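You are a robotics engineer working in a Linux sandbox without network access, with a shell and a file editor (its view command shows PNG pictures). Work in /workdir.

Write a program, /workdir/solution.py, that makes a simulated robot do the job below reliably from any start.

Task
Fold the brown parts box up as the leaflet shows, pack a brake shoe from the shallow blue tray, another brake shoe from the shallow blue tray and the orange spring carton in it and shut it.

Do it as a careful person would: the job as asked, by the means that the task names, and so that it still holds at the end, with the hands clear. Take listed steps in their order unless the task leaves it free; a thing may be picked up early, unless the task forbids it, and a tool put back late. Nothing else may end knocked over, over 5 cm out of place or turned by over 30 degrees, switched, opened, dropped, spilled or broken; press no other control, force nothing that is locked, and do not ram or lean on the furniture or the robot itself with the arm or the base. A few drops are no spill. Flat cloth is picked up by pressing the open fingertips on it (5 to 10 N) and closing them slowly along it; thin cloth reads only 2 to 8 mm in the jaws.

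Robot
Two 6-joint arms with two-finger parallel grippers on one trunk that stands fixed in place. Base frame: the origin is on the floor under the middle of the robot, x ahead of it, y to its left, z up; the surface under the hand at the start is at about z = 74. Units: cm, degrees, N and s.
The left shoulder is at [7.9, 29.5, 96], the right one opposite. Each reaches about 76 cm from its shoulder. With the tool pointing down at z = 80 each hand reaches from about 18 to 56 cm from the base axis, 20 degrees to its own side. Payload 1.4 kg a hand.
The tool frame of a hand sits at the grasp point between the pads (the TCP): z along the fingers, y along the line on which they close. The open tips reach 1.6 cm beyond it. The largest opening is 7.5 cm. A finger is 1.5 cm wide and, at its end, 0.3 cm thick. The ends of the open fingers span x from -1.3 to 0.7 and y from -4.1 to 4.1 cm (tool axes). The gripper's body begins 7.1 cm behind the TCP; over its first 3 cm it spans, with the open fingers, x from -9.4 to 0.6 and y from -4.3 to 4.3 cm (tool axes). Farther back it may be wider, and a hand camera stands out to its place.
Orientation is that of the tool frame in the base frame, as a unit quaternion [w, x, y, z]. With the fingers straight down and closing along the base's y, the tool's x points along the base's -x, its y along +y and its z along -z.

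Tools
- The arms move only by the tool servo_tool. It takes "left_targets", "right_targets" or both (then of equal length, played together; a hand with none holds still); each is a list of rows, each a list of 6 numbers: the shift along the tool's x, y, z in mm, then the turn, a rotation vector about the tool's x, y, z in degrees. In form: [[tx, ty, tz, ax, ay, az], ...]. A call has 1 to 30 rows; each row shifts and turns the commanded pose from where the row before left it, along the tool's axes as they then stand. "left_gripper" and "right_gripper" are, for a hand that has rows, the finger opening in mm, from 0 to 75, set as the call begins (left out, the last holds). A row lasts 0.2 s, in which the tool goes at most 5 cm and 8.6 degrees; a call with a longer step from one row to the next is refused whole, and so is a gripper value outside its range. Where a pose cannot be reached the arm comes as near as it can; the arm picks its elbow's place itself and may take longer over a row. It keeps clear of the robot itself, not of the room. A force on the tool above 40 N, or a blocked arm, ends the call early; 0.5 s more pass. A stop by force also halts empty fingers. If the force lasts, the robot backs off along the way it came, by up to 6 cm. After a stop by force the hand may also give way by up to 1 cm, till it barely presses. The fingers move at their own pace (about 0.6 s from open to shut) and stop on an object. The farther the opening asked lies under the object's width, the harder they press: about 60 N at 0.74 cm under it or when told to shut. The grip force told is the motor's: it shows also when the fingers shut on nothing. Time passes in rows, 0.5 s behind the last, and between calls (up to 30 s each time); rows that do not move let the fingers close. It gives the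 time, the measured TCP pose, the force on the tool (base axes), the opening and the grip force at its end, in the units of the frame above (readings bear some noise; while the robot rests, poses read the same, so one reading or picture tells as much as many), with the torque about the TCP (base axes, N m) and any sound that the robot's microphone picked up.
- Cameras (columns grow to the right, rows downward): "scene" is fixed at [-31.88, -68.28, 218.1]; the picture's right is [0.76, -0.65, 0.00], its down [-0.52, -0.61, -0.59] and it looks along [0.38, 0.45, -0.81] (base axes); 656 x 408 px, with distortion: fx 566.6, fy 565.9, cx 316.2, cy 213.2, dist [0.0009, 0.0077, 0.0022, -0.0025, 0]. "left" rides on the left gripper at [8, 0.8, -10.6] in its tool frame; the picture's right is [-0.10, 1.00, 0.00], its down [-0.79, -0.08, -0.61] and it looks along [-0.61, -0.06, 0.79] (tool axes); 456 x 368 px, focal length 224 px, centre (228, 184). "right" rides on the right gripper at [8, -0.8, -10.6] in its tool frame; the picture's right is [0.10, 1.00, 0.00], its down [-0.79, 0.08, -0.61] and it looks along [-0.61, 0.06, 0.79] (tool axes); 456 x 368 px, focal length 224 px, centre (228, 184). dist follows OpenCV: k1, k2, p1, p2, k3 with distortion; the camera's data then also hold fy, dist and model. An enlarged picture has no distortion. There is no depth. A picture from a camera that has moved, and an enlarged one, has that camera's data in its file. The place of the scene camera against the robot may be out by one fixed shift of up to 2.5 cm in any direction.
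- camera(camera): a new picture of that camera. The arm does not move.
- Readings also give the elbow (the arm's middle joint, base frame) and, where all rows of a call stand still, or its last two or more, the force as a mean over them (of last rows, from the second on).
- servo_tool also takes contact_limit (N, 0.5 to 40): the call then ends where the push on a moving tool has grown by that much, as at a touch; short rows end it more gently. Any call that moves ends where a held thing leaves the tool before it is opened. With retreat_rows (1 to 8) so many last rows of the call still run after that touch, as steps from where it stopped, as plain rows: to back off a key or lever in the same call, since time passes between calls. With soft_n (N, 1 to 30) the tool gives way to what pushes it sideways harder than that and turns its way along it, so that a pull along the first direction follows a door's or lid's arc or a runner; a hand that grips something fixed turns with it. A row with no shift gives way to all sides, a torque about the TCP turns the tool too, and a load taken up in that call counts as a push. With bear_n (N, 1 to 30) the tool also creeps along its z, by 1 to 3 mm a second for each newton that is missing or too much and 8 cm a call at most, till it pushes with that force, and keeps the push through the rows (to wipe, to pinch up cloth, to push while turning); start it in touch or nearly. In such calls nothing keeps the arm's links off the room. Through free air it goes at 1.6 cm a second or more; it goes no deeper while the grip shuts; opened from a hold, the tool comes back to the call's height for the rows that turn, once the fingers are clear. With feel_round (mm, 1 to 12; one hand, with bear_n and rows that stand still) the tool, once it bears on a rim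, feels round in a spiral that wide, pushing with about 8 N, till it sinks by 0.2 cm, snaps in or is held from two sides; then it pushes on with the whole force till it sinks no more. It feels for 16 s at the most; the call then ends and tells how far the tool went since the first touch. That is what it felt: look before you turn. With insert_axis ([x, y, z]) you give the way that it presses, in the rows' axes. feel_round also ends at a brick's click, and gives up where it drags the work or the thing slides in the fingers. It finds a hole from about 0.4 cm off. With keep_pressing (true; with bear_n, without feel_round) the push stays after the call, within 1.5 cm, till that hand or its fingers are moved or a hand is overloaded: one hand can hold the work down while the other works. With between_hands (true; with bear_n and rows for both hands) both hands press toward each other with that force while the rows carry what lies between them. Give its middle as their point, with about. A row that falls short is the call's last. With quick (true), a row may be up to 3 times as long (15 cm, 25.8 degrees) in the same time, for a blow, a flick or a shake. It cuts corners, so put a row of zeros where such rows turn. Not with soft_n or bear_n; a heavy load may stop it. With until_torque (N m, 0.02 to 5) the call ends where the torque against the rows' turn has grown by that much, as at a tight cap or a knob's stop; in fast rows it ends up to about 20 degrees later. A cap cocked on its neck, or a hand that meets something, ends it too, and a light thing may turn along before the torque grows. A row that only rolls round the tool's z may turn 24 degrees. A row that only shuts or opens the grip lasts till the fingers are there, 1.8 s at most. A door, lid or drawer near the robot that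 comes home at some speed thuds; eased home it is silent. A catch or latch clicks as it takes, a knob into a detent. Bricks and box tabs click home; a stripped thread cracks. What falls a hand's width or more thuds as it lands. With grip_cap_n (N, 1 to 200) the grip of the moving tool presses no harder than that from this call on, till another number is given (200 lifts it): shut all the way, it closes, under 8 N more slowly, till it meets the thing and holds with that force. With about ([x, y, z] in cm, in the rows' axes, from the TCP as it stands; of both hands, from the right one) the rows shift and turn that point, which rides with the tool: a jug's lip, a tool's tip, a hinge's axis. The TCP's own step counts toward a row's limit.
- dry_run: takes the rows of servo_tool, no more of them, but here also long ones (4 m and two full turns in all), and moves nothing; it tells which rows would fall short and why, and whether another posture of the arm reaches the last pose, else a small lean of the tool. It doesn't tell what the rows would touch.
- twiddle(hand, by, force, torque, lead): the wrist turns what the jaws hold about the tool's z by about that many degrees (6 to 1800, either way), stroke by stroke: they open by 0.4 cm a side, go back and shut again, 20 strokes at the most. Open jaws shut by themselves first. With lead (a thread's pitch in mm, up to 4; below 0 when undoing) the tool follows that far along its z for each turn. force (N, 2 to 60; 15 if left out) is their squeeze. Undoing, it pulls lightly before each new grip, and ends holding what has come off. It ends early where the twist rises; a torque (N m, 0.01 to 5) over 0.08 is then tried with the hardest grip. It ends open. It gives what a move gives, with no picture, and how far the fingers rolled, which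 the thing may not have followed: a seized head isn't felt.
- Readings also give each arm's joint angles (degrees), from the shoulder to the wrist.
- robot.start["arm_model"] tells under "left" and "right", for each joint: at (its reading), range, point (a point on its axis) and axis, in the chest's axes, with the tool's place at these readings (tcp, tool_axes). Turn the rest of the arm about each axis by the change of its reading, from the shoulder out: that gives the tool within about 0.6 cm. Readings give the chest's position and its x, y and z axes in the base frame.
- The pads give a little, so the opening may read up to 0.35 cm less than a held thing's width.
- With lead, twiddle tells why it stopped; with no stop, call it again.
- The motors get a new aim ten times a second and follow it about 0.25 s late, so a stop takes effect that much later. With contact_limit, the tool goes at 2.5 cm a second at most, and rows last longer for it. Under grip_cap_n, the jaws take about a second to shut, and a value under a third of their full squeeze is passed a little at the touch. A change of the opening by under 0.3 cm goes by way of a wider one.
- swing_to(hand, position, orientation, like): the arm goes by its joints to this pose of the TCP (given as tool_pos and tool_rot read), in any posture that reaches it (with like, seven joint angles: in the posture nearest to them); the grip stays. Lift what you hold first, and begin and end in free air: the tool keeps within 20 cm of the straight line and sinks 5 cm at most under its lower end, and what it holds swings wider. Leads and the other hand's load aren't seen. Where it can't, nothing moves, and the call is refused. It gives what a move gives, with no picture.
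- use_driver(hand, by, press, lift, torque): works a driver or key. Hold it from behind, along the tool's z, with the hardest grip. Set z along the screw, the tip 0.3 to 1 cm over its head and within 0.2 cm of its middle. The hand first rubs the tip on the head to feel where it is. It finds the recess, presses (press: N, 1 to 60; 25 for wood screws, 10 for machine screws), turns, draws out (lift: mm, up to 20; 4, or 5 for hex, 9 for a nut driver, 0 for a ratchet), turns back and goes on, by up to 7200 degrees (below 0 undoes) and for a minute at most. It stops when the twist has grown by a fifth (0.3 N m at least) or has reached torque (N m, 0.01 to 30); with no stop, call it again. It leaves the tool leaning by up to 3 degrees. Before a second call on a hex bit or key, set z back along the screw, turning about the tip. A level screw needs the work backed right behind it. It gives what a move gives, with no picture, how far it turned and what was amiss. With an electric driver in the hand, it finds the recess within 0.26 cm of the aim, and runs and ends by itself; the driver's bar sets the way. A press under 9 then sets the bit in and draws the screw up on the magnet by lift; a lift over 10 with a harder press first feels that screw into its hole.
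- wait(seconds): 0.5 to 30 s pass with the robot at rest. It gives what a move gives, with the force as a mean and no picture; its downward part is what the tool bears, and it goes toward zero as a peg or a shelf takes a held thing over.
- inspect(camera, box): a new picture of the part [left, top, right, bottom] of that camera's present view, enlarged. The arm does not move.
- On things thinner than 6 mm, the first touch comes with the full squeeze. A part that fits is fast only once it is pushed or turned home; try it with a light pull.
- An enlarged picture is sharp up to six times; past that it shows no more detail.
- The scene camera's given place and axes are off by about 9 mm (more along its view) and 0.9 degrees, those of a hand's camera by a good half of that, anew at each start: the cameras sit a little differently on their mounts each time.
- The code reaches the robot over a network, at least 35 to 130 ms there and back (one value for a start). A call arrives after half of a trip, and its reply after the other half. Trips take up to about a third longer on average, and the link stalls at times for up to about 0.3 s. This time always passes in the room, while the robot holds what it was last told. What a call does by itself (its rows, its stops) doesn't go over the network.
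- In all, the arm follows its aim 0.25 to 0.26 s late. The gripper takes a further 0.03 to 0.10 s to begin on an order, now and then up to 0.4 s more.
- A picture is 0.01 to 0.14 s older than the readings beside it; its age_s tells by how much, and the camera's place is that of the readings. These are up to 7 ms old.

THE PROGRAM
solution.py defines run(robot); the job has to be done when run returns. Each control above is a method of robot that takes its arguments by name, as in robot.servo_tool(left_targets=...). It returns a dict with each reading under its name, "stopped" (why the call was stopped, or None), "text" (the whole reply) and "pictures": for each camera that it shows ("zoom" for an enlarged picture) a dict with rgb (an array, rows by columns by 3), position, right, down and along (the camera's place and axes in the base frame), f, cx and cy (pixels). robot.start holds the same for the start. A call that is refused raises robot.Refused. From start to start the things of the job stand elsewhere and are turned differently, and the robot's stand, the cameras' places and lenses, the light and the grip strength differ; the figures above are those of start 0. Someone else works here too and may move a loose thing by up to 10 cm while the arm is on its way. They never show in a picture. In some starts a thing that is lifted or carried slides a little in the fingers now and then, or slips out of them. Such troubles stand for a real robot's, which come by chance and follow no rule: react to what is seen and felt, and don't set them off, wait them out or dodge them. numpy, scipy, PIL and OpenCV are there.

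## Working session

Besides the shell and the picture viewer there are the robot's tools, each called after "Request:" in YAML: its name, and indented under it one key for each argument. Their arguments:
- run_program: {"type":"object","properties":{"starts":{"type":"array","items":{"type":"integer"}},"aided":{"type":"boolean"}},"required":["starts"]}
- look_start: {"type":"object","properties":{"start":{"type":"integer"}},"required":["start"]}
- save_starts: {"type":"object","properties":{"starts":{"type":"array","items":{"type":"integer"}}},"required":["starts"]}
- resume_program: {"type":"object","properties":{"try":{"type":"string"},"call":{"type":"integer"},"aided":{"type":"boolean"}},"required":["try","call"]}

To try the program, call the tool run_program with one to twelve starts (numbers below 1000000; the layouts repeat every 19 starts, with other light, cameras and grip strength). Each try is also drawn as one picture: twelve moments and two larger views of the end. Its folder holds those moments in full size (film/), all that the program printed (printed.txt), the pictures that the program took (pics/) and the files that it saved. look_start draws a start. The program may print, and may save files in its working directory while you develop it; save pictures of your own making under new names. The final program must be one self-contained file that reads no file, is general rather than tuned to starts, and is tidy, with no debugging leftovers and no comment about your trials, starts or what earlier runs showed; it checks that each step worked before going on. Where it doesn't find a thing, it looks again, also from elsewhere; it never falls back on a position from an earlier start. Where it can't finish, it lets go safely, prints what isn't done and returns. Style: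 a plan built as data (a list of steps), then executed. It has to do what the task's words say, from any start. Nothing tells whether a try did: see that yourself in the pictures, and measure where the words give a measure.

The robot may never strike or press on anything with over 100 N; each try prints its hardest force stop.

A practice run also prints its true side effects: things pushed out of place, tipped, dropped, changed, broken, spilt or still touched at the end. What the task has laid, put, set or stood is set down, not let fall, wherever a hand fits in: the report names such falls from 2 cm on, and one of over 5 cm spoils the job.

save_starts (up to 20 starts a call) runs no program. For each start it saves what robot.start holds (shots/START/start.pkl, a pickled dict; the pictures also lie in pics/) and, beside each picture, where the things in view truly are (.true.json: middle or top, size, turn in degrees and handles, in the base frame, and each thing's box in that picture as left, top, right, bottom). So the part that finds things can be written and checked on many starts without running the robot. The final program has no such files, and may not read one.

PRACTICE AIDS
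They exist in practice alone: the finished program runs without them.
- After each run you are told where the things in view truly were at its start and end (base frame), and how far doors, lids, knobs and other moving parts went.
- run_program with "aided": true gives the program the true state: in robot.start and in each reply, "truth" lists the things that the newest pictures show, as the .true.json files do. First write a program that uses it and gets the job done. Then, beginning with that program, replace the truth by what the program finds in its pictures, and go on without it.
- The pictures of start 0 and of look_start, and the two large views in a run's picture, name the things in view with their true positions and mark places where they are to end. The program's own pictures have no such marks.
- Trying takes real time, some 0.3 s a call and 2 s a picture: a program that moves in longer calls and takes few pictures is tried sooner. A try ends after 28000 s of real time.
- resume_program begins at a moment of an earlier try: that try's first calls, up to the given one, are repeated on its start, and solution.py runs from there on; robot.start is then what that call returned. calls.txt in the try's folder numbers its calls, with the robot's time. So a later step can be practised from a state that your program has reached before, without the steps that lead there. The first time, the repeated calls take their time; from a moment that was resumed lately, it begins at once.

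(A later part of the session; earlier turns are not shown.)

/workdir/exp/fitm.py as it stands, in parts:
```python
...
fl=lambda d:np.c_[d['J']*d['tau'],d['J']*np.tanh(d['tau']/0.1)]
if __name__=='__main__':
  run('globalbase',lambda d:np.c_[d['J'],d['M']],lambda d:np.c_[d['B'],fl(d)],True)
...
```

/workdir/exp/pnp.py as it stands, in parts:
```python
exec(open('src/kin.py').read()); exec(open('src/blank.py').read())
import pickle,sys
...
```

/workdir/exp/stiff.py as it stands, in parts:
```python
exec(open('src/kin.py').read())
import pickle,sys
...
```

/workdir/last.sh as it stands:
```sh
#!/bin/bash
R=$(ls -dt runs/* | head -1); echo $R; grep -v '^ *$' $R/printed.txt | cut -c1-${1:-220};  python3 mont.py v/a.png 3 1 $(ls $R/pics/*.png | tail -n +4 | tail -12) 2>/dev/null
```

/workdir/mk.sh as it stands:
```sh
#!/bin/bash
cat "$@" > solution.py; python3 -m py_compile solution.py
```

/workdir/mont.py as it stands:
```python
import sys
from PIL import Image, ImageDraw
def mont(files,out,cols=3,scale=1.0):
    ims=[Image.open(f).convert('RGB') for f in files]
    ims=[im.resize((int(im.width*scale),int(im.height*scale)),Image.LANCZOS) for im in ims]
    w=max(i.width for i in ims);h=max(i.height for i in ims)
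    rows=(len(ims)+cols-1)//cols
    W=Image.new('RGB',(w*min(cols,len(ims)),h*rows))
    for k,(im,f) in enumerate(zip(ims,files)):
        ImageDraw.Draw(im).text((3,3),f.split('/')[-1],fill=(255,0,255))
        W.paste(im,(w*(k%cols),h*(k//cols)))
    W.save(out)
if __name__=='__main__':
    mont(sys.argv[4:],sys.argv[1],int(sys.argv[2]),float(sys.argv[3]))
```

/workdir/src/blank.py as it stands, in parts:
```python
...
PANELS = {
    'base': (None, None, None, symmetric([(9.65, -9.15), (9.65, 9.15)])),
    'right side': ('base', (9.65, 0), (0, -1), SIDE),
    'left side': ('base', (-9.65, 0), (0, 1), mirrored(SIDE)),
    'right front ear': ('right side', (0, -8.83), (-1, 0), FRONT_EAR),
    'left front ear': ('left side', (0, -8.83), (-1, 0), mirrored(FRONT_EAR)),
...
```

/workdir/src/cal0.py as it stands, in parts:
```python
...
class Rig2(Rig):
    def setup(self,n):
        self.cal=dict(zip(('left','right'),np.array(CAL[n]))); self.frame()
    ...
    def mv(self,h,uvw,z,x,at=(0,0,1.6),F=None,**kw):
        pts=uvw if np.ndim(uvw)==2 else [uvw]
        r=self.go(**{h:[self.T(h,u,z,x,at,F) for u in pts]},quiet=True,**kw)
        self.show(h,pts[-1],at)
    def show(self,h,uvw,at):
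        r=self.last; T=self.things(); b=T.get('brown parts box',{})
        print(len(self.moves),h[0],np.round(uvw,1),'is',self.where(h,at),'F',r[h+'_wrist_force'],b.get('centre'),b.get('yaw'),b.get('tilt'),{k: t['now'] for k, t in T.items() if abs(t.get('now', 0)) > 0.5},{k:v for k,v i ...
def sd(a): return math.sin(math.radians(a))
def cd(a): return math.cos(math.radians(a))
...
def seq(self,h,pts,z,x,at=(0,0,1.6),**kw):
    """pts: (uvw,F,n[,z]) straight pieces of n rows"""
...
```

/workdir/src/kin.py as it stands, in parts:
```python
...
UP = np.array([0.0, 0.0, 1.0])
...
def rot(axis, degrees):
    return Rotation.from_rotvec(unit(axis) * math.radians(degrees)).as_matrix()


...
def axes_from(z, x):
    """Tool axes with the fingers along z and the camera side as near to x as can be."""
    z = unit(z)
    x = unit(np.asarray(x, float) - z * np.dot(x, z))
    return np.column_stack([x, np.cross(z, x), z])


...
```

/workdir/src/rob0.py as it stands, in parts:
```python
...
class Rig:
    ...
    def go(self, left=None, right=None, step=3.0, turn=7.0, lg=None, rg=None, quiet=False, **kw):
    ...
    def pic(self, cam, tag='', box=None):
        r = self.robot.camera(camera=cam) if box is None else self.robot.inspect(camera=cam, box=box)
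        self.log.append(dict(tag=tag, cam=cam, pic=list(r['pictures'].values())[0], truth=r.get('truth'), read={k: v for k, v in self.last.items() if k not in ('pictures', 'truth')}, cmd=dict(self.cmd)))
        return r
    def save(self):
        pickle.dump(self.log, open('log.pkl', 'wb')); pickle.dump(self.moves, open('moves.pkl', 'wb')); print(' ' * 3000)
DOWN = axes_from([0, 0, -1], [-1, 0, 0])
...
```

```bash
cd /workdir
cat > exp/lay.py <<'EOF'
import json,glob,sys,numpy as np,cv2
exec(open('src/kin.py').read()); exec(open('src/blank.py').read())
def things(n):
    T={}
    for f in glob.glob(f'shots/{n}/pics/*.true.json'):
        d=json.load(open(f))
        for t in (d if isinstance(d,list) else d.get('things',d)):
            T[t['name']+(str(t['centre']) if t['name']=='brake shoe' else '')]=t
    return T
if __name__=='__main__':
  ims=[]
  for n in range(19):
    T=things(n); im=np.full((300,450,3),255,np.uint8)
    P=lambda x,y:(int(225-3*y),int(290-3*x))
    for k,t in T.items():
        if 'size' in t and 'centre' in t:
            R=rot(UP,t['yaw'])[:2,:2]; c=np.array(t['centre'][:2]); s=np.array(t['size'][:2])/2
            if k=='brown parts box':
                for p in PANELS.values(): cv2.polylines(im,[np.array([P(*(c+R@q)) for q in p[3]])],True,(0,80,160))
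            else:
                cv2.polylines(im,[np.array([P(*(c+R@(s*q))) for q in ((1,1),(1,-1),(-1,-1),(-1,1))])],True,(200,0,0) if 'tray' in k else (0,0,0))
                if 'shoe' not in k and 'carton' not in k and 'tray' not in k: cv2.putText(im,k[:14],P(*c),0,0.35,(0,0,0))
    for y in (30,-30): cv2.circle(im,P(6,y),4,(0,0,255),-1); cv2.circle(im,P(6,y),150,(200,200,255))
    cv2.line(im,P(12,40),P(12,-40),(0,0,255)); cv2.putText(im,str(n),(5,20),0,0.7,(0,0,0),2); cv2.rectangle(im,(0,0),(449,299),(0,0,0))
    ims.append(im); print(n,[(k[:10],t['centre'][:2],t['yaw'],t['size'] if 'leaf' in k or 'stand' in k else '') for k,t in T.items() if 'size' in t and 'centre' in t and 'shoe' not in k and 'carton' not in k and 'tub' not in k])
  ims.append(np.full_like(im,255))
  cv2.imwrite('v/a.png',np.vstack([np.hstack(ims[i:i+4]) for i in range(0,20,4)]))
EOF
python3 exp/lay.py
```

```text
0 [('brown part', [37.0, 21.0], 15.0, ''), ('shallow bl', [32.7, -13.1], -89.0, '')]
1 [('brown part', [30.0, 16.0], -7.0, ''), ('shallow bl', [33.7, -15.6], -102.0, '')]
2 [('brown part', [38.5, 23.3], 3.0, ''), ('shallow bl', [33.9, -11.4], -102.0, '')]
3 [('brown part', [34.9, 12.5], -13.0, ''), ('shallow bl', [39.2, -22.7], -92.0, '')]
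4 [('brown part', [35.9, 16.4], -12.0, ''), ('shallow bl', [36.6, -24.3], 85.0, '')]
5 [('brown part', [27.2, 23.4], -19.0, ''), ('shallow bl', [41.0, -17.2], 67.0, '')]
6 [('brown part', [35.8, 14.8], 21.0, ''), ('shallow bl', [31.7, -23.0], -92.0, '')]
7 [('brown part', [30.8, 20.2], 7.0, '')]
8 [('brown part', [37.4, 15.0], 16.0, ''), ('shallow bl', [49.1, -21.3], -81.0, '')]
9 [('brown part', [33.6, 25.7], 12.0, '')]
10 [('brown part', [30.0, 10.1], 13.0, ''), ('shallow bl', [37.7, -29.0], -93.0, '')]
11 [('brown part', [45.2, 24.9], 31.0, '')]
12 [('brown part', [33.1, 17.9], -4.0, '')]
13 [('brown part', [28.9, 23.2], -20.0, ''), ('shallow bl', [37.9, -13.5], -100.0, '')]
14 [('brown part', [25.9, 13.6], -1.0, ''), ('shallow bl', [33.4, -22.2], -80.0, '')]
15 [('brown part', [28.7, 26.6], 19.0, ''), ('shallow bl', [30.4, -14.8], -174.0, '')]
16 [('brown part', [34.6, 24.8], -34.0, ''), ('shallow bl', [41.5, -13.7], -85.0, '')]
17 [('brown part', [37.9, 22.6], 8.0, '')]
18 [('brown part', [40.8, 26.2], 1.0, '')]
```

View /workdir/v/a.png

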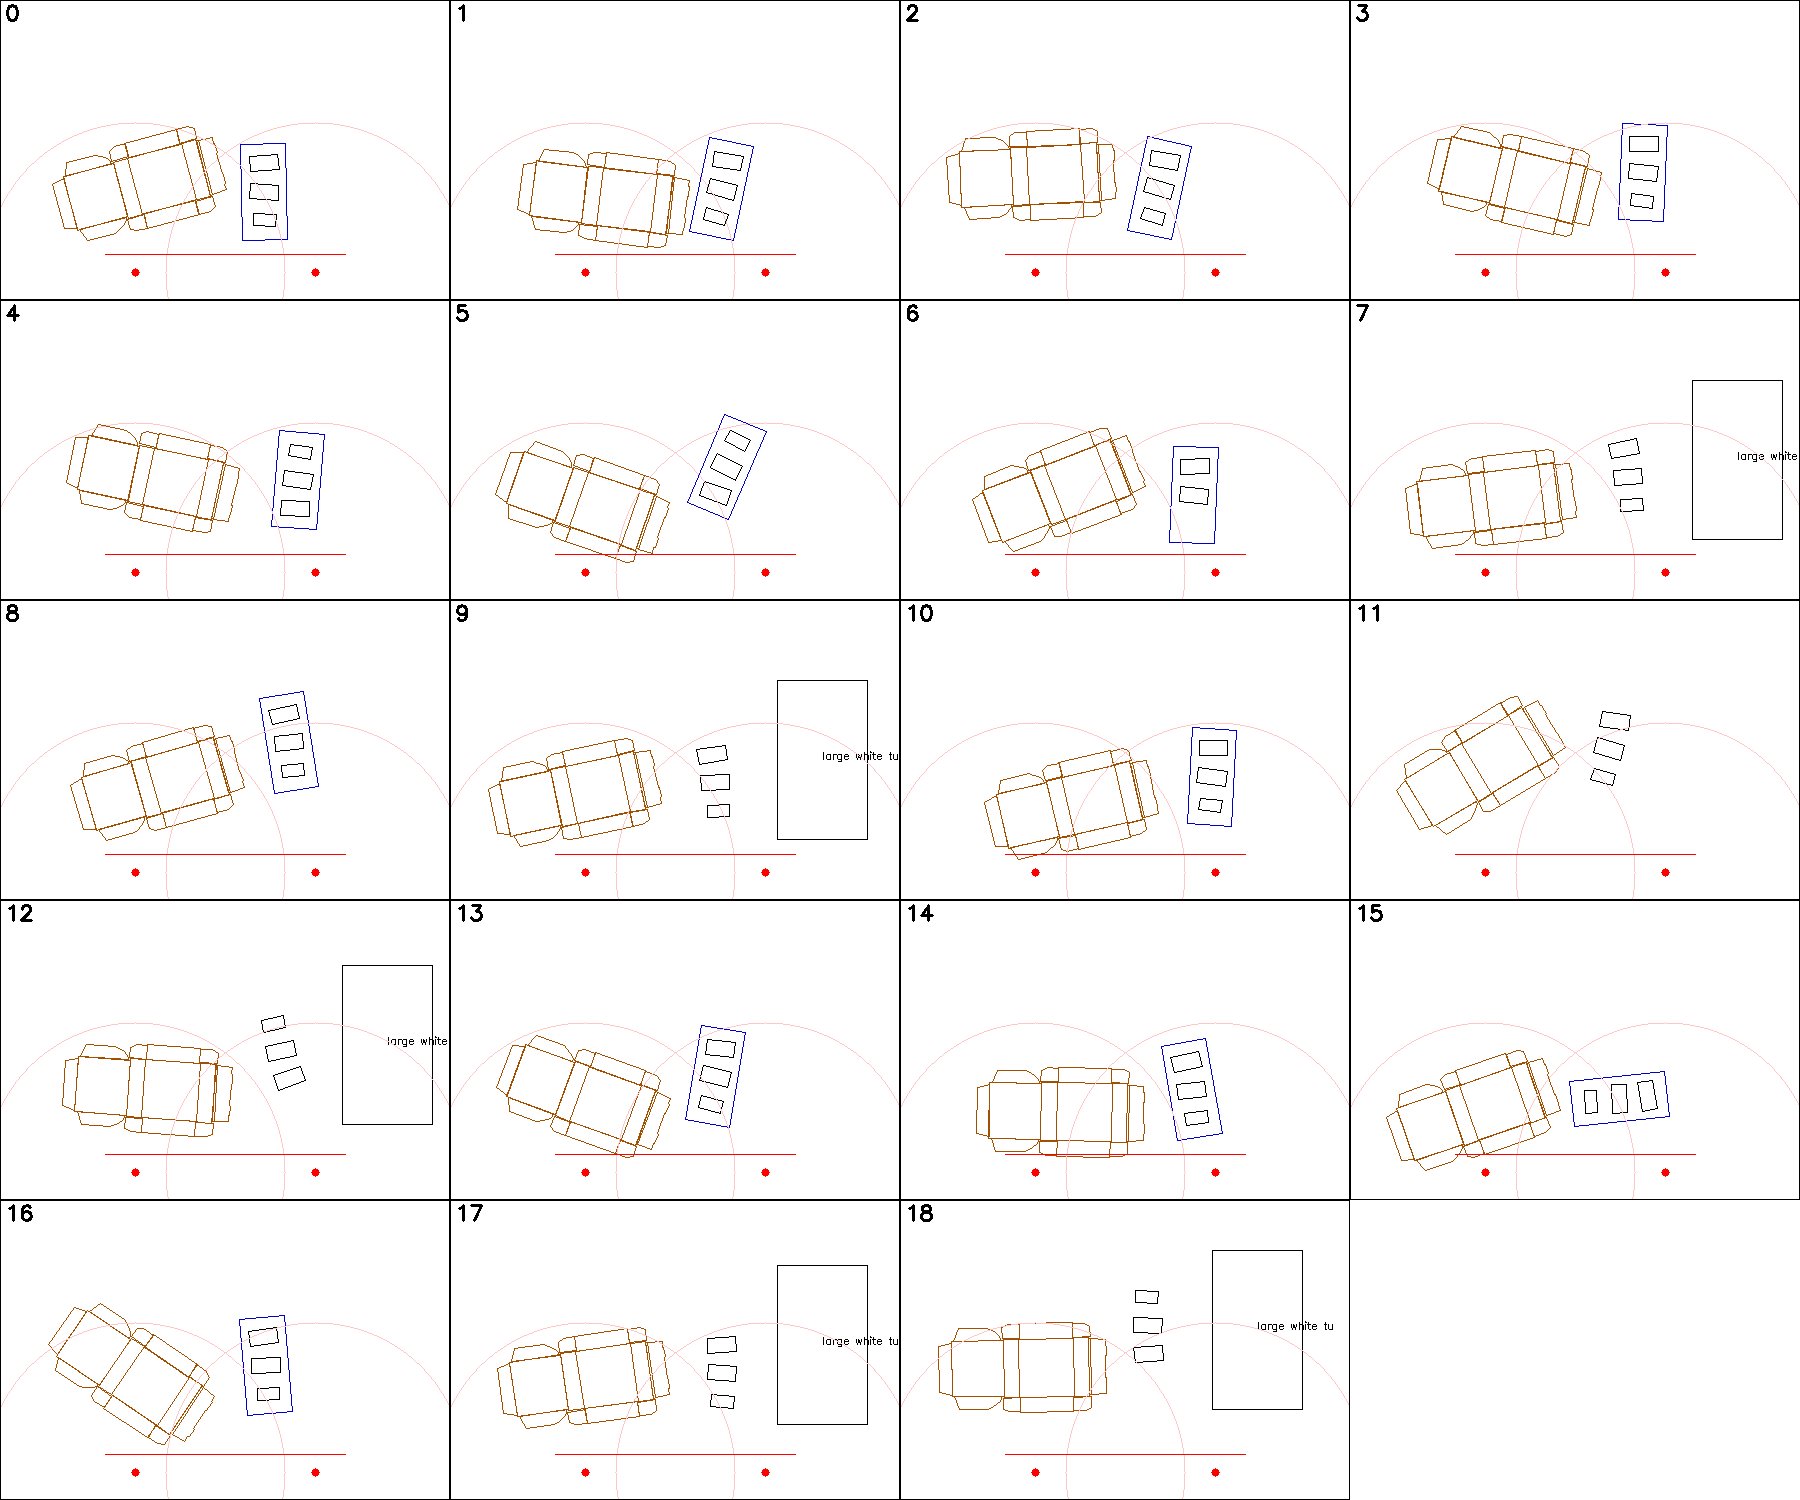

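```bash
cd /workdir && python3 mont.py v/a.png 3 1 $(for n in 1 5 7 10 11 14 15 16 18; do echo shots/$n/pics/000_scene.png; done)
```

```text
(no output)
```

View /workdir/v/a.png

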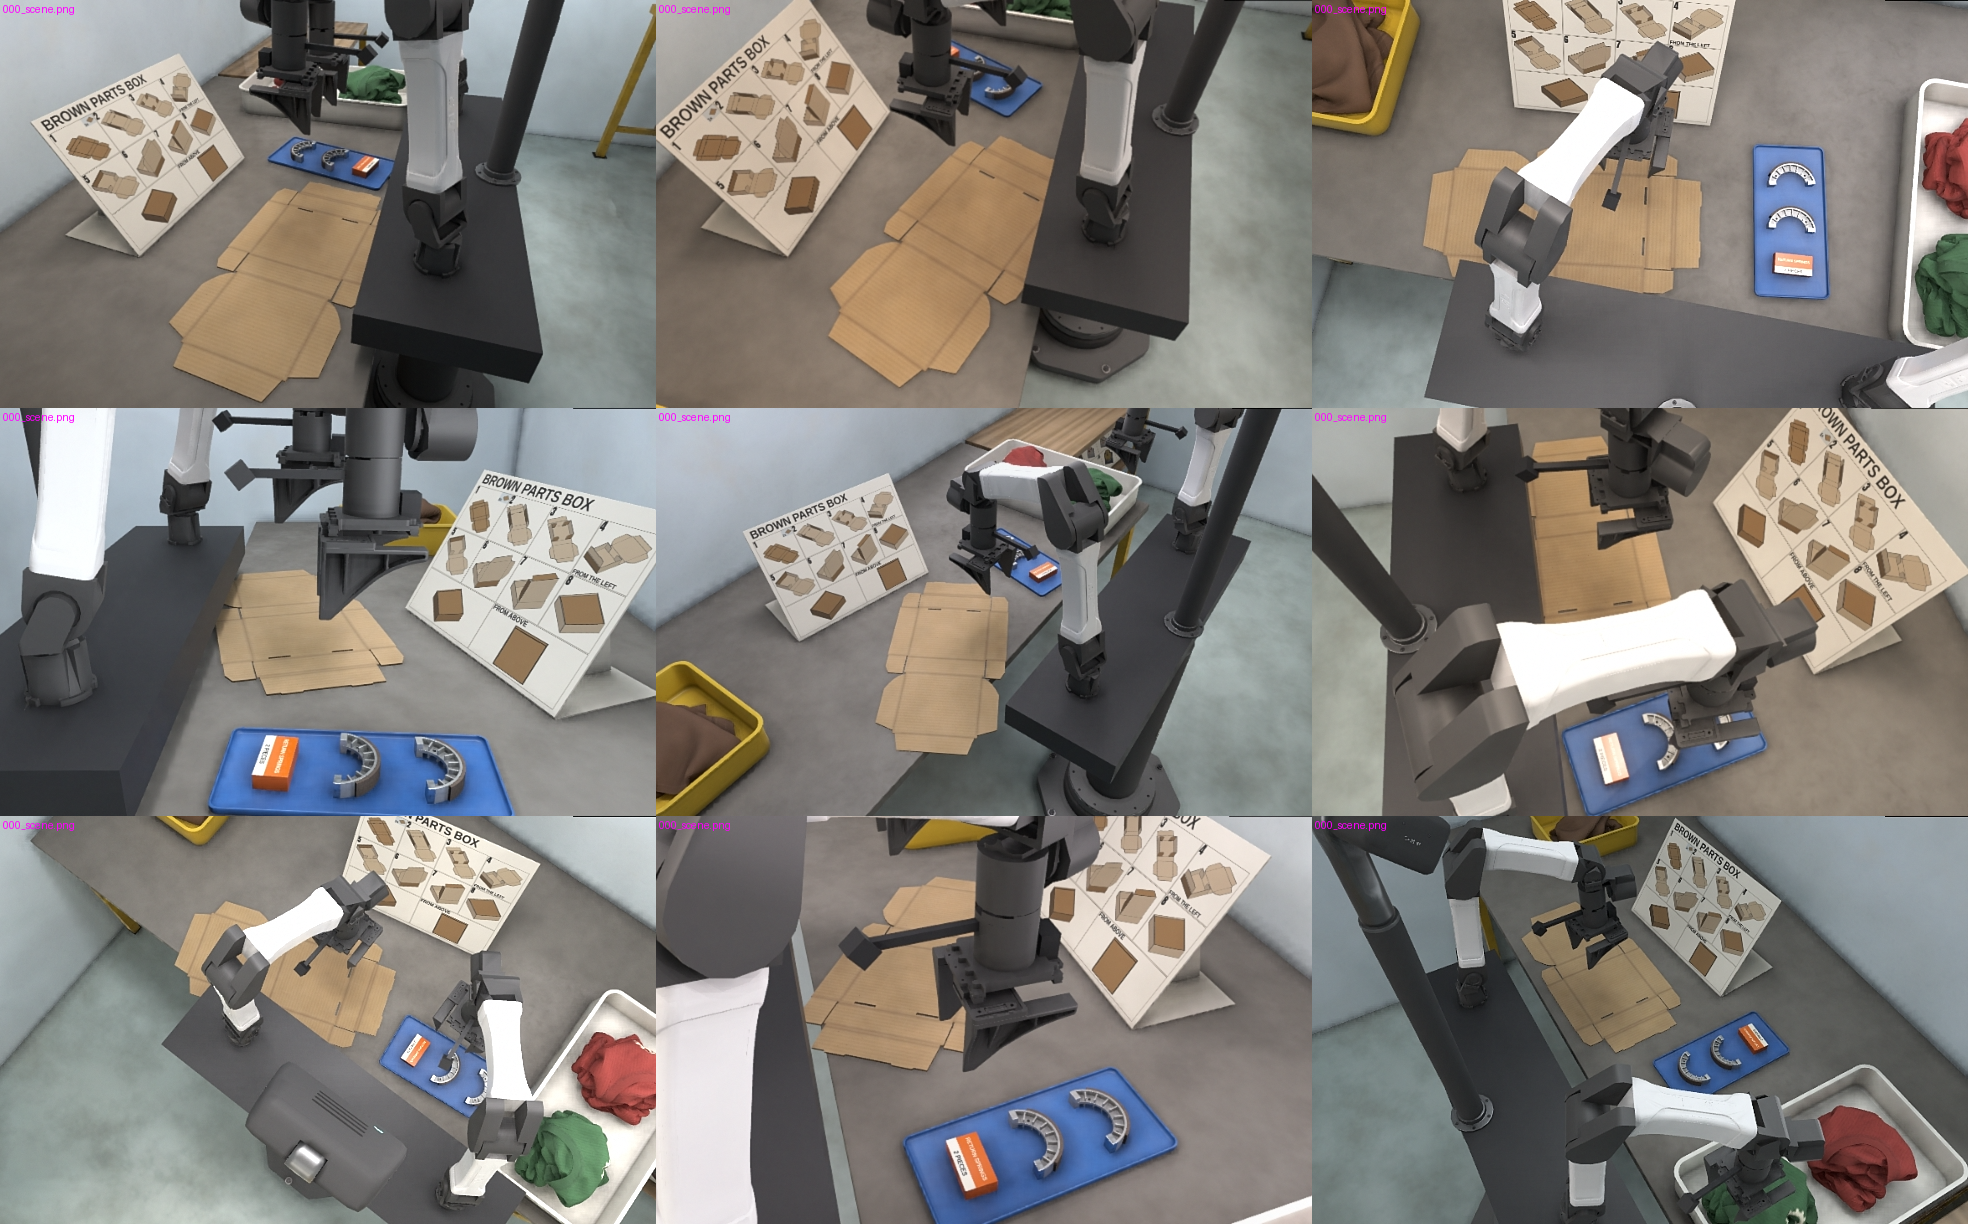

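```bash
cd /workdir && cat > exp/e9.py <<'EOF'
def stroke(g,h,hinge,d,L,z,x,at,top,F=8):
    hinge=np.array(hinge,float); d=np.array(d,float)
    P=lambda a,r=L: hinge-d*r*cd(a)+UP*r*sd(a)
    A=lambda a,f: list(f*(d*cd(a)-UP*sd(a)))
    g.mv(h,P(0,L+1.0)+UP*0.8,z,x,at)
    g.seq(h,[(P(0,L+1),[0,0,-3],2),(P(0),list(3*d-3*UP),3),(P(0),list(F*d-2*UP),2)],z,x,at)
    g.seq(h,[(P(a),list(np.array(A(a,F))+1.5*UP),1) for a in np.linspace(0,top,6)],z,x,at)
    g.seq(h,[(P(top),None,2),(P(top,L+1.5),None,1),(P(15,L+1.5),None,1)],z,x,at)
def run(robot):
    g=Rig2(robot); g.setup(12)
    g.go(left=([33,26,92],DOWN),right=([30,-10,92],DOWN),lg=75,rg=60,quiet=True)
    zr=[0.25,0.4,-1]; xr=[-0.5,-1,0]
    g.mv('right',[0,-6,1],zr,xr)
    g.mv('right',[0,-6,0.3],zr,xr,F=[0,0,-3])
    g.mv('right',[0,-6,0.3],zr,xr,F=[0,0,-18],step=1)
    for s in (1,-1):
        t=8; z=[-s*sd(t),0,-cd(t)]; x=[0,1,0]
        sy=np.sign(axes_from(z,x)[0,1])*s; at=(-0.3,3.8*sy,1.6)
        g.mv('left',[s*15.7,4,9],z,x,at)
        g.pic('left')
        stroke(g,'left',[s*9.65,4,0],[-s,0,0],5.1,z,x,at,30)
        stroke(g,'left',[s*9.65,4,0],[-s,0,0],5.1,z,x,at,30,5)
        g.mv('left',[s*15.7,4,0.3],z,x,at)
        g.seq('left',[([s*14.7,4,0],[-s*2,0,-1],2),([s*14,4,1.5],[-s*2,0,0],3),([s*12,4,2.2],[-s*1,0,0],3)],z,x,at)
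        for a in (60,90,110,130,150):
            g.mv('left',[s*(9.65+3*cd(a)),4,0.1+3*sd(a)],z,x,at,step=1)
            g.mv('left',[s*14,4,3],z,x,at,step=2)
        g.pic('left')
        g.last=robot.wait(seconds=20); g.show('left',[0,0,0],at)
        g.mv('left',[s*14,4,9],z,x,at)
    g.save()
EOF
./mk.sh src/kin.py src/rob0.py src/cal0.py exp/e9.py
```

```text
(no output)
```

Request:
run_program:
  starts: [12]
  aided: true

```text
start 12: the program ran to its end; ended at 92 s after 54 calls; force stops 0; side effects: kit box is still touched; kit box right side is still touched; picture: runs/011_start12/film.png
truly, at the start (base frame, cm): brown parts box middle [33.1, 17.9, 74.1], turned -4.0 degrees; brake shoe middle [37.2, -21.4, 75.4], turned 109.0 degrees; brown parts box inside top [33.1, 18.1, 74.3], turned -4.0 degrees; brake shoe middle [46.3, -18.7, 75.4], turned 102.0 degrees; orange spring carton middle [55.4, -16.1, 75.4], turned 102.0 degrees; green t-shirt middle [35.5, -53.3, 79.3], its own corners (two of the hem, then the upper outer ends) [[42.1, -52.4, 74.6], [40.9, -49.8, 74.5], [44.2, -53.5, 74.5], [37.7, -42.7, 79.8]], the middle of its top edge [32.3, -49.6, 84.7], 11% lying open; brown parts box front wall middle [32.4, 6.2, 74.1], turned to -0.0 degrees (shut 90.0, open 0.0); large white tub middle [48.5, -54.0, 78.2], turned -90.0 degrees; brown parts box wall top middle [32.2, 3.3, 74.1], turned to -0.0 degrees (shut 90.0, open 0.0); brown parts box inner wall middle [32.0, 0.5, 74.1], turned to -0.0 degrees (shut 90.0, open 0.0); brown parts box left side middle [20.9, 18.7, 74.1], turned to 0.0 degrees (shut 90.0, open 0.0); brown parts box right front ear middle [44.5, 5.4, 74.1], turned to -0.0 degrees (shut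 90.0, open 0.0); brown parts box right side middle [45.3, 17.1, 74.1], turned to 0.0 degrees (shut 90.0, open 0.0); brown parts box back wall middle [33.9, 29.6, 74.1], turned to -0.0 degrees (shut 90.0, open 0.0); red t-shirt middle [59.3, -53.4, 79.3], its own corners (two of the hem, then the upper outer ends) [[58.4, -46.9, 74.6], [55.8, -48.1, 74.5], [59.5, -44.8, 74.5], [48.7, -51.3, 79.8]], the middle of its top edge [55.6, -56.7, 84.7], 11% lying open; brown parts box left back ear middle [21.7, 30.4, 74.1], turned to 0.0 degrees (shut 90.0, open 0.0)
truly, at the end (base frame, cm): brown parts box middle [32.9, 18.0, 74.1], turned -4.0 degrees; brake shoe middle [37.2, -21.4, 75.4], turned 109.0 degrees; brown parts box inside top [32.9, 18.1, 74.3], turned -4.0 degrees; brake shoe middle [46.3, -18.7, 75.4], turned 102.0 degrees; orange spring carton middle [55.4, -16.1, 75.4], turned 102.0 degrees; brown parts box right side middle [45.1, 17.2, 74.2], turned to 0.0 degrees (shut 90.0, open 0.0); brown parts box front wall middle [32.2, 6.3, 74.1], turned to 0.0 degrees (shut 90.0, open 0.0); brown parts box right back ear middle [45.8, 28.9, 74.2], turned to 0.0 degrees (shut 90.0, open 0.0); brown parts box wall top middle [32.0, 3.4, 74.2], turned to -0.0 degrees (shut 90.0, open 0.0); brown parts box inner wall middle [31.8, 0.5, 74.2], turned to -0.0 degrees (shut 90.0, open 0.0); brown parts box left front ear middle [20.0, 7.0, 74.2], turned to 0.0 degrees (shut 90.0, open 0.0); brown parts box right front ear middle [44.3, 5.5, 74.2], turned to 0.0 degrees (shut 90.0, open 0.0); brown parts box back wall middle [33.6, 29.7, 74.1], turned to 0.0 degrees (shut 90.0, open 0.0); brown parts box left side middle [20.7, 18.7, 74.1], turned to 0.0 degrees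 (shut 90.0, open 0.0); brown parts box right lid wing middle [45.5, 40.5, 74.2], turned to -0.0 degrees (shut 90.0, open 0.0); brown parts box lid middle [34.3, 40.9, 74.2], turned to -0.0 degrees (shut 90.0, open 0.0)
truly, parts that move: brown parts box front wall turns from 90 (shut) to 0 (open) degrees: -0 at the start, -0 to -0 on the way, 0 at the end; brown parts box wall top turns from 90 (shut) to 0 (open) degrees: -0 at the start, -0 to -0 on the way, -0 at the end; brown parts box inner wall turns from 90 (shut) to 0 (open) degrees: -0 at the start, -0 to -0 on the way, -0 at the end; brown parts box left side turns from 90 (shut) to 0 (open) degrees: 0 at the start, 0 to 0 on the way, 0 at the end; brown parts box right front ear turns from 90 (shut) to 0 (open) degrees: -0 at the start, -0 to -0 on the way, 0 at the end; brown parts box right side turns from 90 (shut) to 0 (open) degrees: 0 at the start, 0 to 0 on the way, 0 at the end; brown parts box back wall turns from 90 (shut) to 0 (open) degrees: -0 at the start, -0 to -0 on the way, 0 at the end; brown parts box left back ear turns from 90 (shut) to 0 (open) degrees: 0 at the start, 0 to 0 on the way, 0 at the end
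```

```bash
cd /workdir && ./last.sh
```

```text
runs/011_start12
2 r [ 0 -6  1] is [ 0.13 -6.16  1.23] F [-2.5, -3.3, 1.1] [33.1, 17.9, 74.1] -4.0 0 {} 
3 r [ 0.  -6.   0.3] is [-0.06 -6.34  0.66] F [0.5, -0.2, 5.1] [33.1, 17.9, 74.1] -4.0 0 {} 
4 r [ 0.  -6.   0.3] is [-0.32 -6.66  0.24] F [2.0, -0.7, 18.4] [33.1, 17.9, 74.1] -4.0 0 {} 
5 l [15.7  4.   9. ] is [15.7   4.03  9.15] F [-5.2, 2.2, -1.2] [33.1, 17.9, 74.1] -4.0 0 {} 
6 l [15.8  4.   0.8] is [16.05  3.98  1.26] F [-0.2, 0.6, 1.9] [33.1, 17.9, 74.1] -4.0 0 {} 
7 l [14.8  4.   0. ] is [14.62  4.01 -0.05] F [11.8, -0.5, 3.0] [33.1, 17.9, 74.1] -4.0 0 {} 
   STOP None ['left hand out of reach, approached as far as the arm can: row 1 (row 1: the arm would meet the other arm; short by 0.6 cm and 1.0 degrees)']
8 l [14.1  4.   2.5] is [14.49  4.12  0.  ] F [9.8, 0.8, -2.5] [33.1, 17.9, 74.1] -4.0 0 {} {'left hand out of reach, approached as far as the arm can': 'row 1 (row 1: the arm would meet the other arm; short by 0.6 cm an
   STOP None ['left hand out of reach, approached as far as the arm can: row 1 (row 1: the arm would meet the other arm; short by 4.2 cm and 7.0 degrees)']
9 l [16.   4.   1.7] is [14.46  4.14 -0.05] F [8.8, -0.5, 1.2] [33.1, 17.9, 74.1] -4.0 0 {} {'left hand out of reach, approached as far as the arm can': 'row 1 (row 1: the arm would meet the other arm; short by 4.2 cm an
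10 l [15.8  4.   0.8] is [14.47  4.24 -0.04] F [2.8, 0.2, -2.2] [33.1, 17.9, 74.1] -4.0 0 {} 
   STOP None ['left hand out of reach, approached as far as the arm can: row 4 (row 4: the arm would meet the other arm; short by 0.8 cm and 1.0 degrees)']
11 l [14.8  4.   0. ] is [14.22  4.23 -0.14] F [11.5, -0.4, 4.8] [33.0, 17.9, 74.1] -4.0 0 {} {'left hand out of reach, approached as far as the arm can': 'row 4 (row 4: the arm would meet the other arm; short by 0.8 cm 
   STOP None ['left hand out of reach, approached as far as the arm can: row 1 (row 1: the arm would meet the other arm; short by 3.6 cm and 8.0 degrees)']
12 l [14.1  4.   2.5] is [14.19  4.23 -0.16] F [11.6, -1.2, 3.8] [33.0, 17.9, 74.1] -4.0 0 {} {'left hand out of reach, approached as far as the arm can': 'row 1 (row 1: the arm would meet the other arm; short by 3.6 cm 
   STOP None ['left hand out of reach, approached as far as the arm can: row 1 (row 1: the arm would meet the other arm; short by 3.2 cm and 3.0 degrees)']
13 l [16.   4.   1.7] is [14.19  4.23 -0.16] F [11.4, -0.7, 4.5] [33.0, 17.9, 74.1] -4.0 0 {} {'left hand out of reach, approached as far as the arm can': 'row 1 (row 1: the arm would meet the other arm; short by 3.2 cm 
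14 l [15.7  4.   0.3] is [14.34  4.21 -0.09] F [2.2, 0.2, 3.9] [33.0, 17.9, 74.1] -4.0 0 {} 
   STOP None ['left hand out of reach, approached as far as the arm can: row 2 (row 2: the arm would meet the other arm; short by 1.5 cm and 2.0 degrees)']
15 l [12.   4.   2.2] is [14.23  4.2  -0.11] F [10.9, -0.2, 3.1] [33.0, 17.9, 74.1] -4.0 0 {} {'left hand out of reach, approached as far as the arm can': 'row 2 (row 2: the arm would meet the other arm; short by 1.5 cm 
   STOP None ['left hand out of reach, approached as far as the arm can: row 1 (row 1: the arm would meet the other arm; short by 0.8 cm and 0.0 degrees)']
16 l [11.2  4.   2.7] is [14.23  4.21 -0.11] F [11.2, -1.5, 3.2] [33.0, 17.9, 74.1] -4.0 0 {} {'left hand out of reach, approached as far as the arm can': 'row 1 (row 1: the arm would meet the other arm; short by 0.8 cm 
   STOP None ['left hand out of reach, approached as far as the arm can: row 1 (row 1: the arm would meet the other arm; short by 1.5 cm and 1.0 degrees)']
17 l [14  4  3] is [14.23  4.21 -0.11] F [11.8, -1.2, 4.8] [33.0, 17.9, 74.1] -4.0 0 {} {'left hand out of reach, approached as far as the arm can': 'row 1 (row 1: the arm would meet the other arm; short by 1.5 cm and 1.
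   STOP None ['left hand out of reach, approached as far as the arm can: row 1 (row 1: the arm would meet the other arm; short by 0.9 cm and 0.0 degrees)']
18 l [9.6 4.  3.1] is [14.23  4.21 -0.11] F [11.3, -1.1, 4.3] [33.0, 17.9, 74.1] -4.0 0 {} {'left hand out of reach, approached as far as the arm can': 'row 1 (row 1: the arm would meet the other arm; short by 0.9 cm and
   STOP None ['left hand out of reach, approached as far as the arm can: row 1 (row 1: the arm would meet the other arm; short by 1.5 cm and 1.0 degrees)']
19 l [14  4  3] is [14.23  4.21 -0.11] F [11.5, -0.8, 4.0] [33.0, 17.9, 74.1] -4.0 0 {} {'left hand out of reach, approached as far as the arm can': 'row 1 (row 1: the arm would meet the other arm; short by 1.5 cm and 1.
   STOP None ['left hand out of reach, approached as far as the arm can: row 1 (row 1: the arm would meet the other arm; short by 0.9 cm and 0.0 degrees)']
20 l [8.6 4.  2.9] is [14.23  4.21 -0.11] F [11.6, -1.0, 3.6] [33.0, 17.9, 74.1] -4.0 0 {} {'left hand out of reach, approached as far as the arm can': 'row 1 (row 1: the arm would meet the other arm; short by 0.9 cm and
   STOP None ['left hand out of reach, approached as far as the arm can: row 1 (row 1: the arm would meet the other arm; short by 1.5 cm and 1.0 degrees)']
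21 l [14  4  3] is [14.23  4.21 -0.11] F [11.6, -1.0, 4.2] [33.0, 17.9, 74.1] -4.0 0 {} {'left hand out of reach, approached as far as the arm can': 'row 1 (row 1: the arm would meet the other arm; short by 1.5 cm and 1.
   STOP None ['left hand out of reach, approached as far as the arm can: row 1 (row 1: the arm would meet the other arm; short by 1.0 cm and 0.0 degrees)']
22 l [7.7 4.  2.4] is [14.23  4.21 -0.11] F [11.0, -0.6, 3.7] [33.0, 17.9, 74.1] -4.0 0 {} {'left hand out of reach, approached as far as the arm can': 'row 1 (row 1: the arm would meet the other arm; short by 1.0 cm and
   STOP None ['left hand out of reach, approached as far as the arm can: row 1 (row 1: the arm would meet the other arm; short by 1.5 cm and 1.0 degrees)']
23 l [14  4  3] is [14.23  4.21 -0.11] F [11.1, -0.5, 4.2] [33.0, 17.9, 74.1] -4.0 0 {} {'left hand out of reach, approached as far as the arm can': 'row 1 (row 1: the arm would meet the other arm; short by 1.5 cm and 1.
   STOP None ['left hand out of reach, approached as far as the arm can: row 1 (row 1: the arm would meet the other arm; short by 0.9 cm and 0.0 degrees)']
24 l [7.1 4.  1.6] is [14.23  4.21 -0.11] F [12.0, -0.5, 4.8] [33.0, 17.9, 74.1] -4.0 0 {} {'left hand out of reach, approached as far as the arm can': 'row 1 (row 1: the arm would meet the other arm; short by 0.9 cm and
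   STOP None ['left hand out of reach, approached as far as the arm can: row 1 (row 1: the arm would meet the other arm; short by 1.5 cm and 1.0 degrees)']
25 l [14  4  3] is [14.23  4.21 -0.11] F [9.8, -0.7, 3.4] [33.0, 17.9, 74.1] -4.0 0 {} {'left hand out of reach, approached as far as the arm can': 'row 1 (row 1: the arm would meet the other arm; short by 1.5 cm and 1.0
25 l [0 0 0] is [14.21  4.22 -0.09] F [11.3, 0.7, 4.0] [33.0, 18.0, 74.1] -4.0 0 {} 
   STOP None ['left hand out of reach, approached as far as the arm can: row 1 (row 1: the arm would meet the other arm; short by 2.2 cm and 0.0 degrees)']
26 l [14  4  9] is [14.21  4.22 -0.09] F [10.7, 0.2, 4.7] [33.0, 18.0, 74.1] -4.0 0 {} {'left hand out of reach, approached as far as the arm can': 'row 1 (row 1: the arm would meet the other arm; short by 2.2 cm and 0.0
   STOP None ['left hand out of reach, approached as far as the arm can: row 1 (row 1: the arm would meet the other arm; short by 2.7 cm and 2.0 degrees)']
27 l [-15.7   4.    9. ] is [6.72 4.14 1.2 ] F [10.2, -1.2, 4.3] [33.0, 18.0, 74.1] -4.0 0 {} {'left hand out of reach, approached as far as the arm can': 'row 1 (row 1: the arm would meet the other arm; short by 2.7 cm 
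   STOP None ['left hand out of reach, approached as far as the arm can: row 1 (row 1: the arm would meet the other arm; short by 2.9 cm and 2.0 degrees)']
28 l [-15.8   4.    0.8] is [6.72 4.14 1.2 ] F [11.3, -1.3, 3.7] [33.0, 18.0, 74.1] -4.0 0 {} {'left hand out of reach, approached as far as the arm can': 'row 1 (row 1: the arm would meet the other arm; short by 2.9 cm 
   STOP None ['left hand out of reach, approached as far as the arm can: row 1 (row 1: the arm would meet the other arm; short by 4.4 cm and 4.0 degrees)']
29 l [-14.8   4.    0. ] is [6.72 4.14 1.2 ] F [11.5, 0.2, 4.4] [32.9, 18.0, 74.1] -4.0 0 {} {'left hand out of reach, approached as far as the arm can': 'row 1 (row 1: the arm would meet the other arm; short by 4.4 cm a
   STOP None ['left hand out of reach, approached as far as the arm can: row 1 (row 1: the arm would meet the other arm; short by 4.0 cm and 8.0 degrees)']
30 l [-14.1   4.    2.5] is [6.72 4.14 1.2 ] F [11.5, -0.1, 4.4] [32.9, 18.0, 74.1] -4.0 0 {} {'left hand out of reach, approached as far as the arm can': 'row 1 (row 1: the arm would meet the other arm; short by 4.0 cm 
   STOP None ['left hand out of reach, approached as far as the arm can: row 1 (row 1: the arm would meet the other arm; short by 4.7 cm and 6.0 degrees)']
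31 l [-16.    4.    1.7] is [6.72 4.14 1.2 ] F [10.2, -0.4, 3.4] [32.9, 18.0, 74.1] -4.0 0 {} {'left hand out of reach, approached as far as the arm can': 'row 1 (row 1: the arm would meet the other arm; short by 4.7 cm 
   STOP None ['left hand out of reach, approached as far as the arm can: row 1 (row 1: the arm would meet the other arm; short by 2.8 cm and 2.0 degrees)']
32 l [-15.8   4.    0.8] is [6.72 4.14 1.2 ] F [11.4, 0.3, 4.8] [32.9, 18.0, 74.1] -4.0 0 {} {'left hand out of reach, approached as far as the arm can': 'row 1 (row 1: the arm would meet the other arm; short by 2.8 cm a
   STOP None ['left hand out of reach, approached as far as the arm can: row 1 (row 1: the arm would meet the other arm; short by 4.5 cm and 4.0 degrees)']
33 l [-14.8   4.    0. ] is [6.72 4.14 1.2 ] F [11.0, -0.5, 4.6] [32.9, 18.0, 74.1] -4.0 0 {} {'left hand out of reach, approached as far as the arm can': 'row 1 (row 1: the arm would meet the other arm; short by 4.5 cm 
   STOP None ['left hand out of reach, approached as far as the arm can: row 1 (row 1: the arm would meet the other arm; short by 4.4 cm and 7.0 degrees)']
34 l [-14.1   4.    2.5] is [6.71 4.14 1.2 ] F [11.2, -0.3, 3.8] [32.9, 18.0, 74.1] -4.0 0 {} {'left hand out of reach, approached as far as the arm can': 'row 1 (row 1: the arm would meet the other arm; short by 4.4 cm 
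   STOP None ['left hand out of reach, approached as far as the arm can: row 1 (row 1: the arm would meet the other arm; short by 4.9 cm and 6.0 degrees)']
35 l [-16.    4.    1.7] is [6.71 4.14 1.2 ] F [9.4, -0.8, 4.7] [32.9, 18.0, 74.1] -4.0 0 {} {'left hand out of reach, approached as far as the arm can': 'row 1 (row 1: the arm would meet the other arm; short by 4.9 cm a
   STOP None ['left hand out of reach, approached as far as the arm can: row 1 (row 1: the arm would meet the other arm; short by 2.9 cm and 2.0 degrees)']
36 l [-15.7   4.    0.3] is [6.71 4.14 1.2 ] F [11.3, -0.2, 4.2] [32.9, 18.0, 74.1] -4.0 0 {} {'left hand out of reach, approached as far as the arm can': 'row 1 (row 1: the arm would meet the other arm; short by 2.9 cm 
   STOP None ['left hand out of reach, approached as far as the arm can: row 1 (row 1: the arm would meet the other arm; short by 4.2 cm and 4.0 degrees)']
37 l [-12.    4.    2.2] is [6.71 4.14 1.2 ] F [10.7, 0.2, 4.0] [32.9, 18.0, 74.1] -4.0 0 {} {'left hand out of reach, approached as far as the arm can': 'row 1 (row 1: the arm would meet the other arm; short by 4.2 cm a
   STOP None ['left hand out of reach, approached as far as the arm can: row 1 (row 1: the arm would meet the other arm; short by 1.0 cm and 1.0 degrees)']
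38 l [-11.2   4.    2.7] is [6.71 4.14 1.2 ] F [10.6, 0.1, 4.5] [32.9, 18.0, 74.1] -4.0 0 {} {'left hand out of reach, approached as far as the arm can': 'row 1 (row 1: the arm would meet the other arm; short by 1.0 cm a
   STOP None ['left hand out of reach, approached as far as the arm can: row 1 (row 1: the arm would meet the other arm; short by 1.9 cm and 2.0 degrees)']
39 l [-14   4   3] is [6.71 4.14 1.2 ] F [10.7, -0.7, 4.4] [32.9, 18.0, 74.1] -4.0 0 {} {'left hand out of reach, approached as far as the arm can': 'row 1 (row 1: the arm would meet the other arm; short by 1.9 cm and 2.
   STOP None ['left hand out of reach, approached as far as the arm can: row 1 (row 1: the arm would meet the other arm; short by 1.0 cm and 1.0 degrees)']
40 l [-9.6  4.   3.1] is [6.71 4.14 1.21] F [10.0, 0.6, 3.8] [32.9, 18.0, 74.1] -4.0 0 {} {'left hand out of reach, approached as far as the arm can': 'row 1 (row 1: the arm would meet the other arm; short by 1.0 cm and 
   STOP None ['left hand out of reach, approached as far as the arm can: row 1 (row 1: the arm would meet the other arm; short by 1.9 cm and 2.0 degrees)']
41 l [-14   4   3] is [6.71 4.14 1.21] F [10.2, 0.1, 4.5] [32.9, 18.0, 74.1] -4.0 0 {} {'left hand out of reach, approached as far as the arm can': 'row 1 (row 1: the arm would meet the other arm; short by 1.9 cm and 2.0
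   STOP None ['left hand out of reach, approached as far as the arm can: row 1 (row 1: the arm would meet the other arm; short by 1.0 cm and 1.0 degrees)']
42 l [-8.6  4.   2.9] is [6.71 4.15 1.21] F [10.6, 0.4, 4.7] [32.9, 18.0, 74.1] -4.0 0 {} {'left hand out of reach, approached as far as the arm can': 'row 1 (row 1: the arm would meet the other arm; short by 1.0 cm and 
   STOP None ['left hand out of reach, approached as far as the arm can: row 1 (row 1: the arm would meet the other arm; short by 1.9 cm and 2.0 degrees)']
43 l [-14   4   3] is [6.7  4.15 1.21] F [10.0, 0.7, 4.3] [32.9, 18.0, 74.1] -4.0 0 {} {'left hand out of reach, approached as far as the arm can': 'row 1 (row 1: the arm would meet the other arm; short by 1.9 cm and 2.0
   STOP None ['left hand out of reach, approached as far as the arm can: row 1 (row 1: the arm would meet the other arm; short by 1.0 cm and 1.0 degrees)']
44 l [-7.7  4.   2.4] is [6.7  4.15 1.21] F [10.0, -1.0, 4.7] [32.9, 18.0, 74.1] -4.0 0 {} {'left hand out of reach, approached as far as the arm can': 'row 1 (row 1: the arm would meet the other arm; short by 1.0 cm and
   STOP None ['left hand out of reach, approached as far as the arm can: row 1 (row 1: the arm would meet the other arm; short by 1.9 cm and 2.0 degrees)']
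45 l [-14   4   3] is [6.7  4.15 1.21] F [9.8, -0.1, 3.7] [32.9, 18.0, 74.1] -4.0 0 {} {'left hand out of reach, approached as far as the arm can': 'row 1 (row 1: the arm would meet the other arm; short by 1.9 cm and 2.0
   STOP None ['left hand out of reach, approached as far as the arm can: row 1 (row 1: the arm would meet the other arm; short by 1.0 cm and 1.0 degrees)']
46 l [-7.1  4.   1.6] is [6.7  4.15 1.21] F [9.9, -0.5, 3.9] [32.9, 18.0, 74.1] -4.0 0 {} {'left hand out of reach, approached as far as the arm can': 'row 1 (row 1: the arm would meet the other arm; short by 1.0 cm and 
   STOP None ['left hand out of reach, approached as far as the arm can: row 1 (row 1: the arm would meet the other arm; short by 1.9 cm and 2.0 degrees)']
47 l [-14   4   3] is [6.7  4.15 1.21] F [9.8, -0.2, 3.9] [32.9, 18.0, 74.1] -4.0 0 {} {'left hand out of reach, approached as far as the arm can': 'row 1 (row 1: the arm would meet the other arm; short by 1.9 cm and 2.0
47 l [0 0 0] is [6.67 4.16 1.22] F [9.9, 0.6, 4.7] [32.9, 18.0, 74.1] -4.0 0 {} 
   STOP None ['left hand out of reach, approached as far as the arm can: row 1 (row 1: the arm would meet the other arm; short by 2.8 cm and 2.0 degrees)']
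48 l [-14   4   9] is [6.67 4.16 1.22] F [10.4, -0.2, 3.9] [32.9, 18.0, 74.1] -4.0 0 {} {'left hand out of reach, approached as far as the arm can': 'row 1 (row 1: the arm would meet the other arm; short by 2.8 cm and 2.
```

```bash
cd /workdir
ls runs/003_start7/pics runs/004_start7/pics | head -60; cat exp/e3.py | head -40
```

```text
runs/003_start7/pics:
000_left.json
000_left.png
000_right.json
000_right.png
000_scene.json
000_scene.png
002_scene.json
002_scene.png
003_zoom.json
003_zoom.png
004_zoom.json
004_zoom.png
005_zoom.json
005_zoom.png
006_zoom.json
006_zoom.png
007_zoom.json
007_zoom.png
008_zoom.json
008_zoom.png
009_zoom.json
009_zoom.png
010_zoom.json
010_zoom.png
011_zoom.json
011_zoom.png
012_zoom.json
012_zoom.png
013_zoom.json
013_zoom.png
014_zoom.json
014_zoom.png
015_zoom.json
015_zoom.png
022_left.json
022_left.png
023_scene.json
023_scene.png
025_left.json
025_left.png
026_scene.json
026_scene.png
028_left.json
028_left.png
029_scene.json
029_scene.png
031_left.json
031_left.png
032_scene.json
032_scene.png
035_left.json
035_left.png
036_scene.json
036_scene.png
038_left.json
038_left.png
039_scene.json
039_scene.png
041_left.json
def run(robot):
    g=Rig(robot); g.frame()
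    park={'left':([14,58,98],rot(UP,70)@DOWN),'right':([30,-38,98],DOWN)}
    g.go(**park)
    g.pic('scene')
    if abs(g.o[0]-30.8)<0.1:
        g.pic('scene',box=[100,130,400,310])
        for y in (140,190,240):
            g.pic('scene',box=[100,y,210,y+68])
    rng=np.random.default_rng(int(g.o[0]*10))
    for h,s in (('left',1),('right',-1)):
        n=0
        while n<22:
            p=g.W(rng.uniform(-8,8),rng.uniform(-14,25 if s>0 else 5),rng.uniform(7,24))
            if p[0]<27: continue
            az=math.degrees(math.atan2(p[1]-30*s,p[0]-6))
            R=rot(UP,az)@rot([0,1,0],-rng.uniform(-15,50))@rot([1,0,0],rng.uniform(-35,35))@rot(UP,rng.uniform(-110,110))@DOWN
            q,m=ik(s,p,R)
            pts=[p+R@np.array(x) for x in ([-9.4,7,-7],[-9.4,-7,-7],[9,0,-11],[-4.4,0,-24],[0,7,-7],[0,-7,-7])]
            if m<8 or min(x[2] for x in pts)<79 or min(x[0] for x in pts)<19 or max((x-g.o)@g.B[:,0] for x in pts)>20: continue
            n+=1
            g.go(**{h:(p,R)},quiet=True)
            g.pic(h)
        g.go(**{h:([30,20*s,97],DOWN)})
        g.go(**{h:park[h]})
        g.pic(h,box=[130,110,330,270],tag='open')
        g.go(**{h:[park[h]]*3},**{h[0]+'g':0})
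        g.pic(h,box=[130,110,330,270],tag='shut')
    g.save()
```

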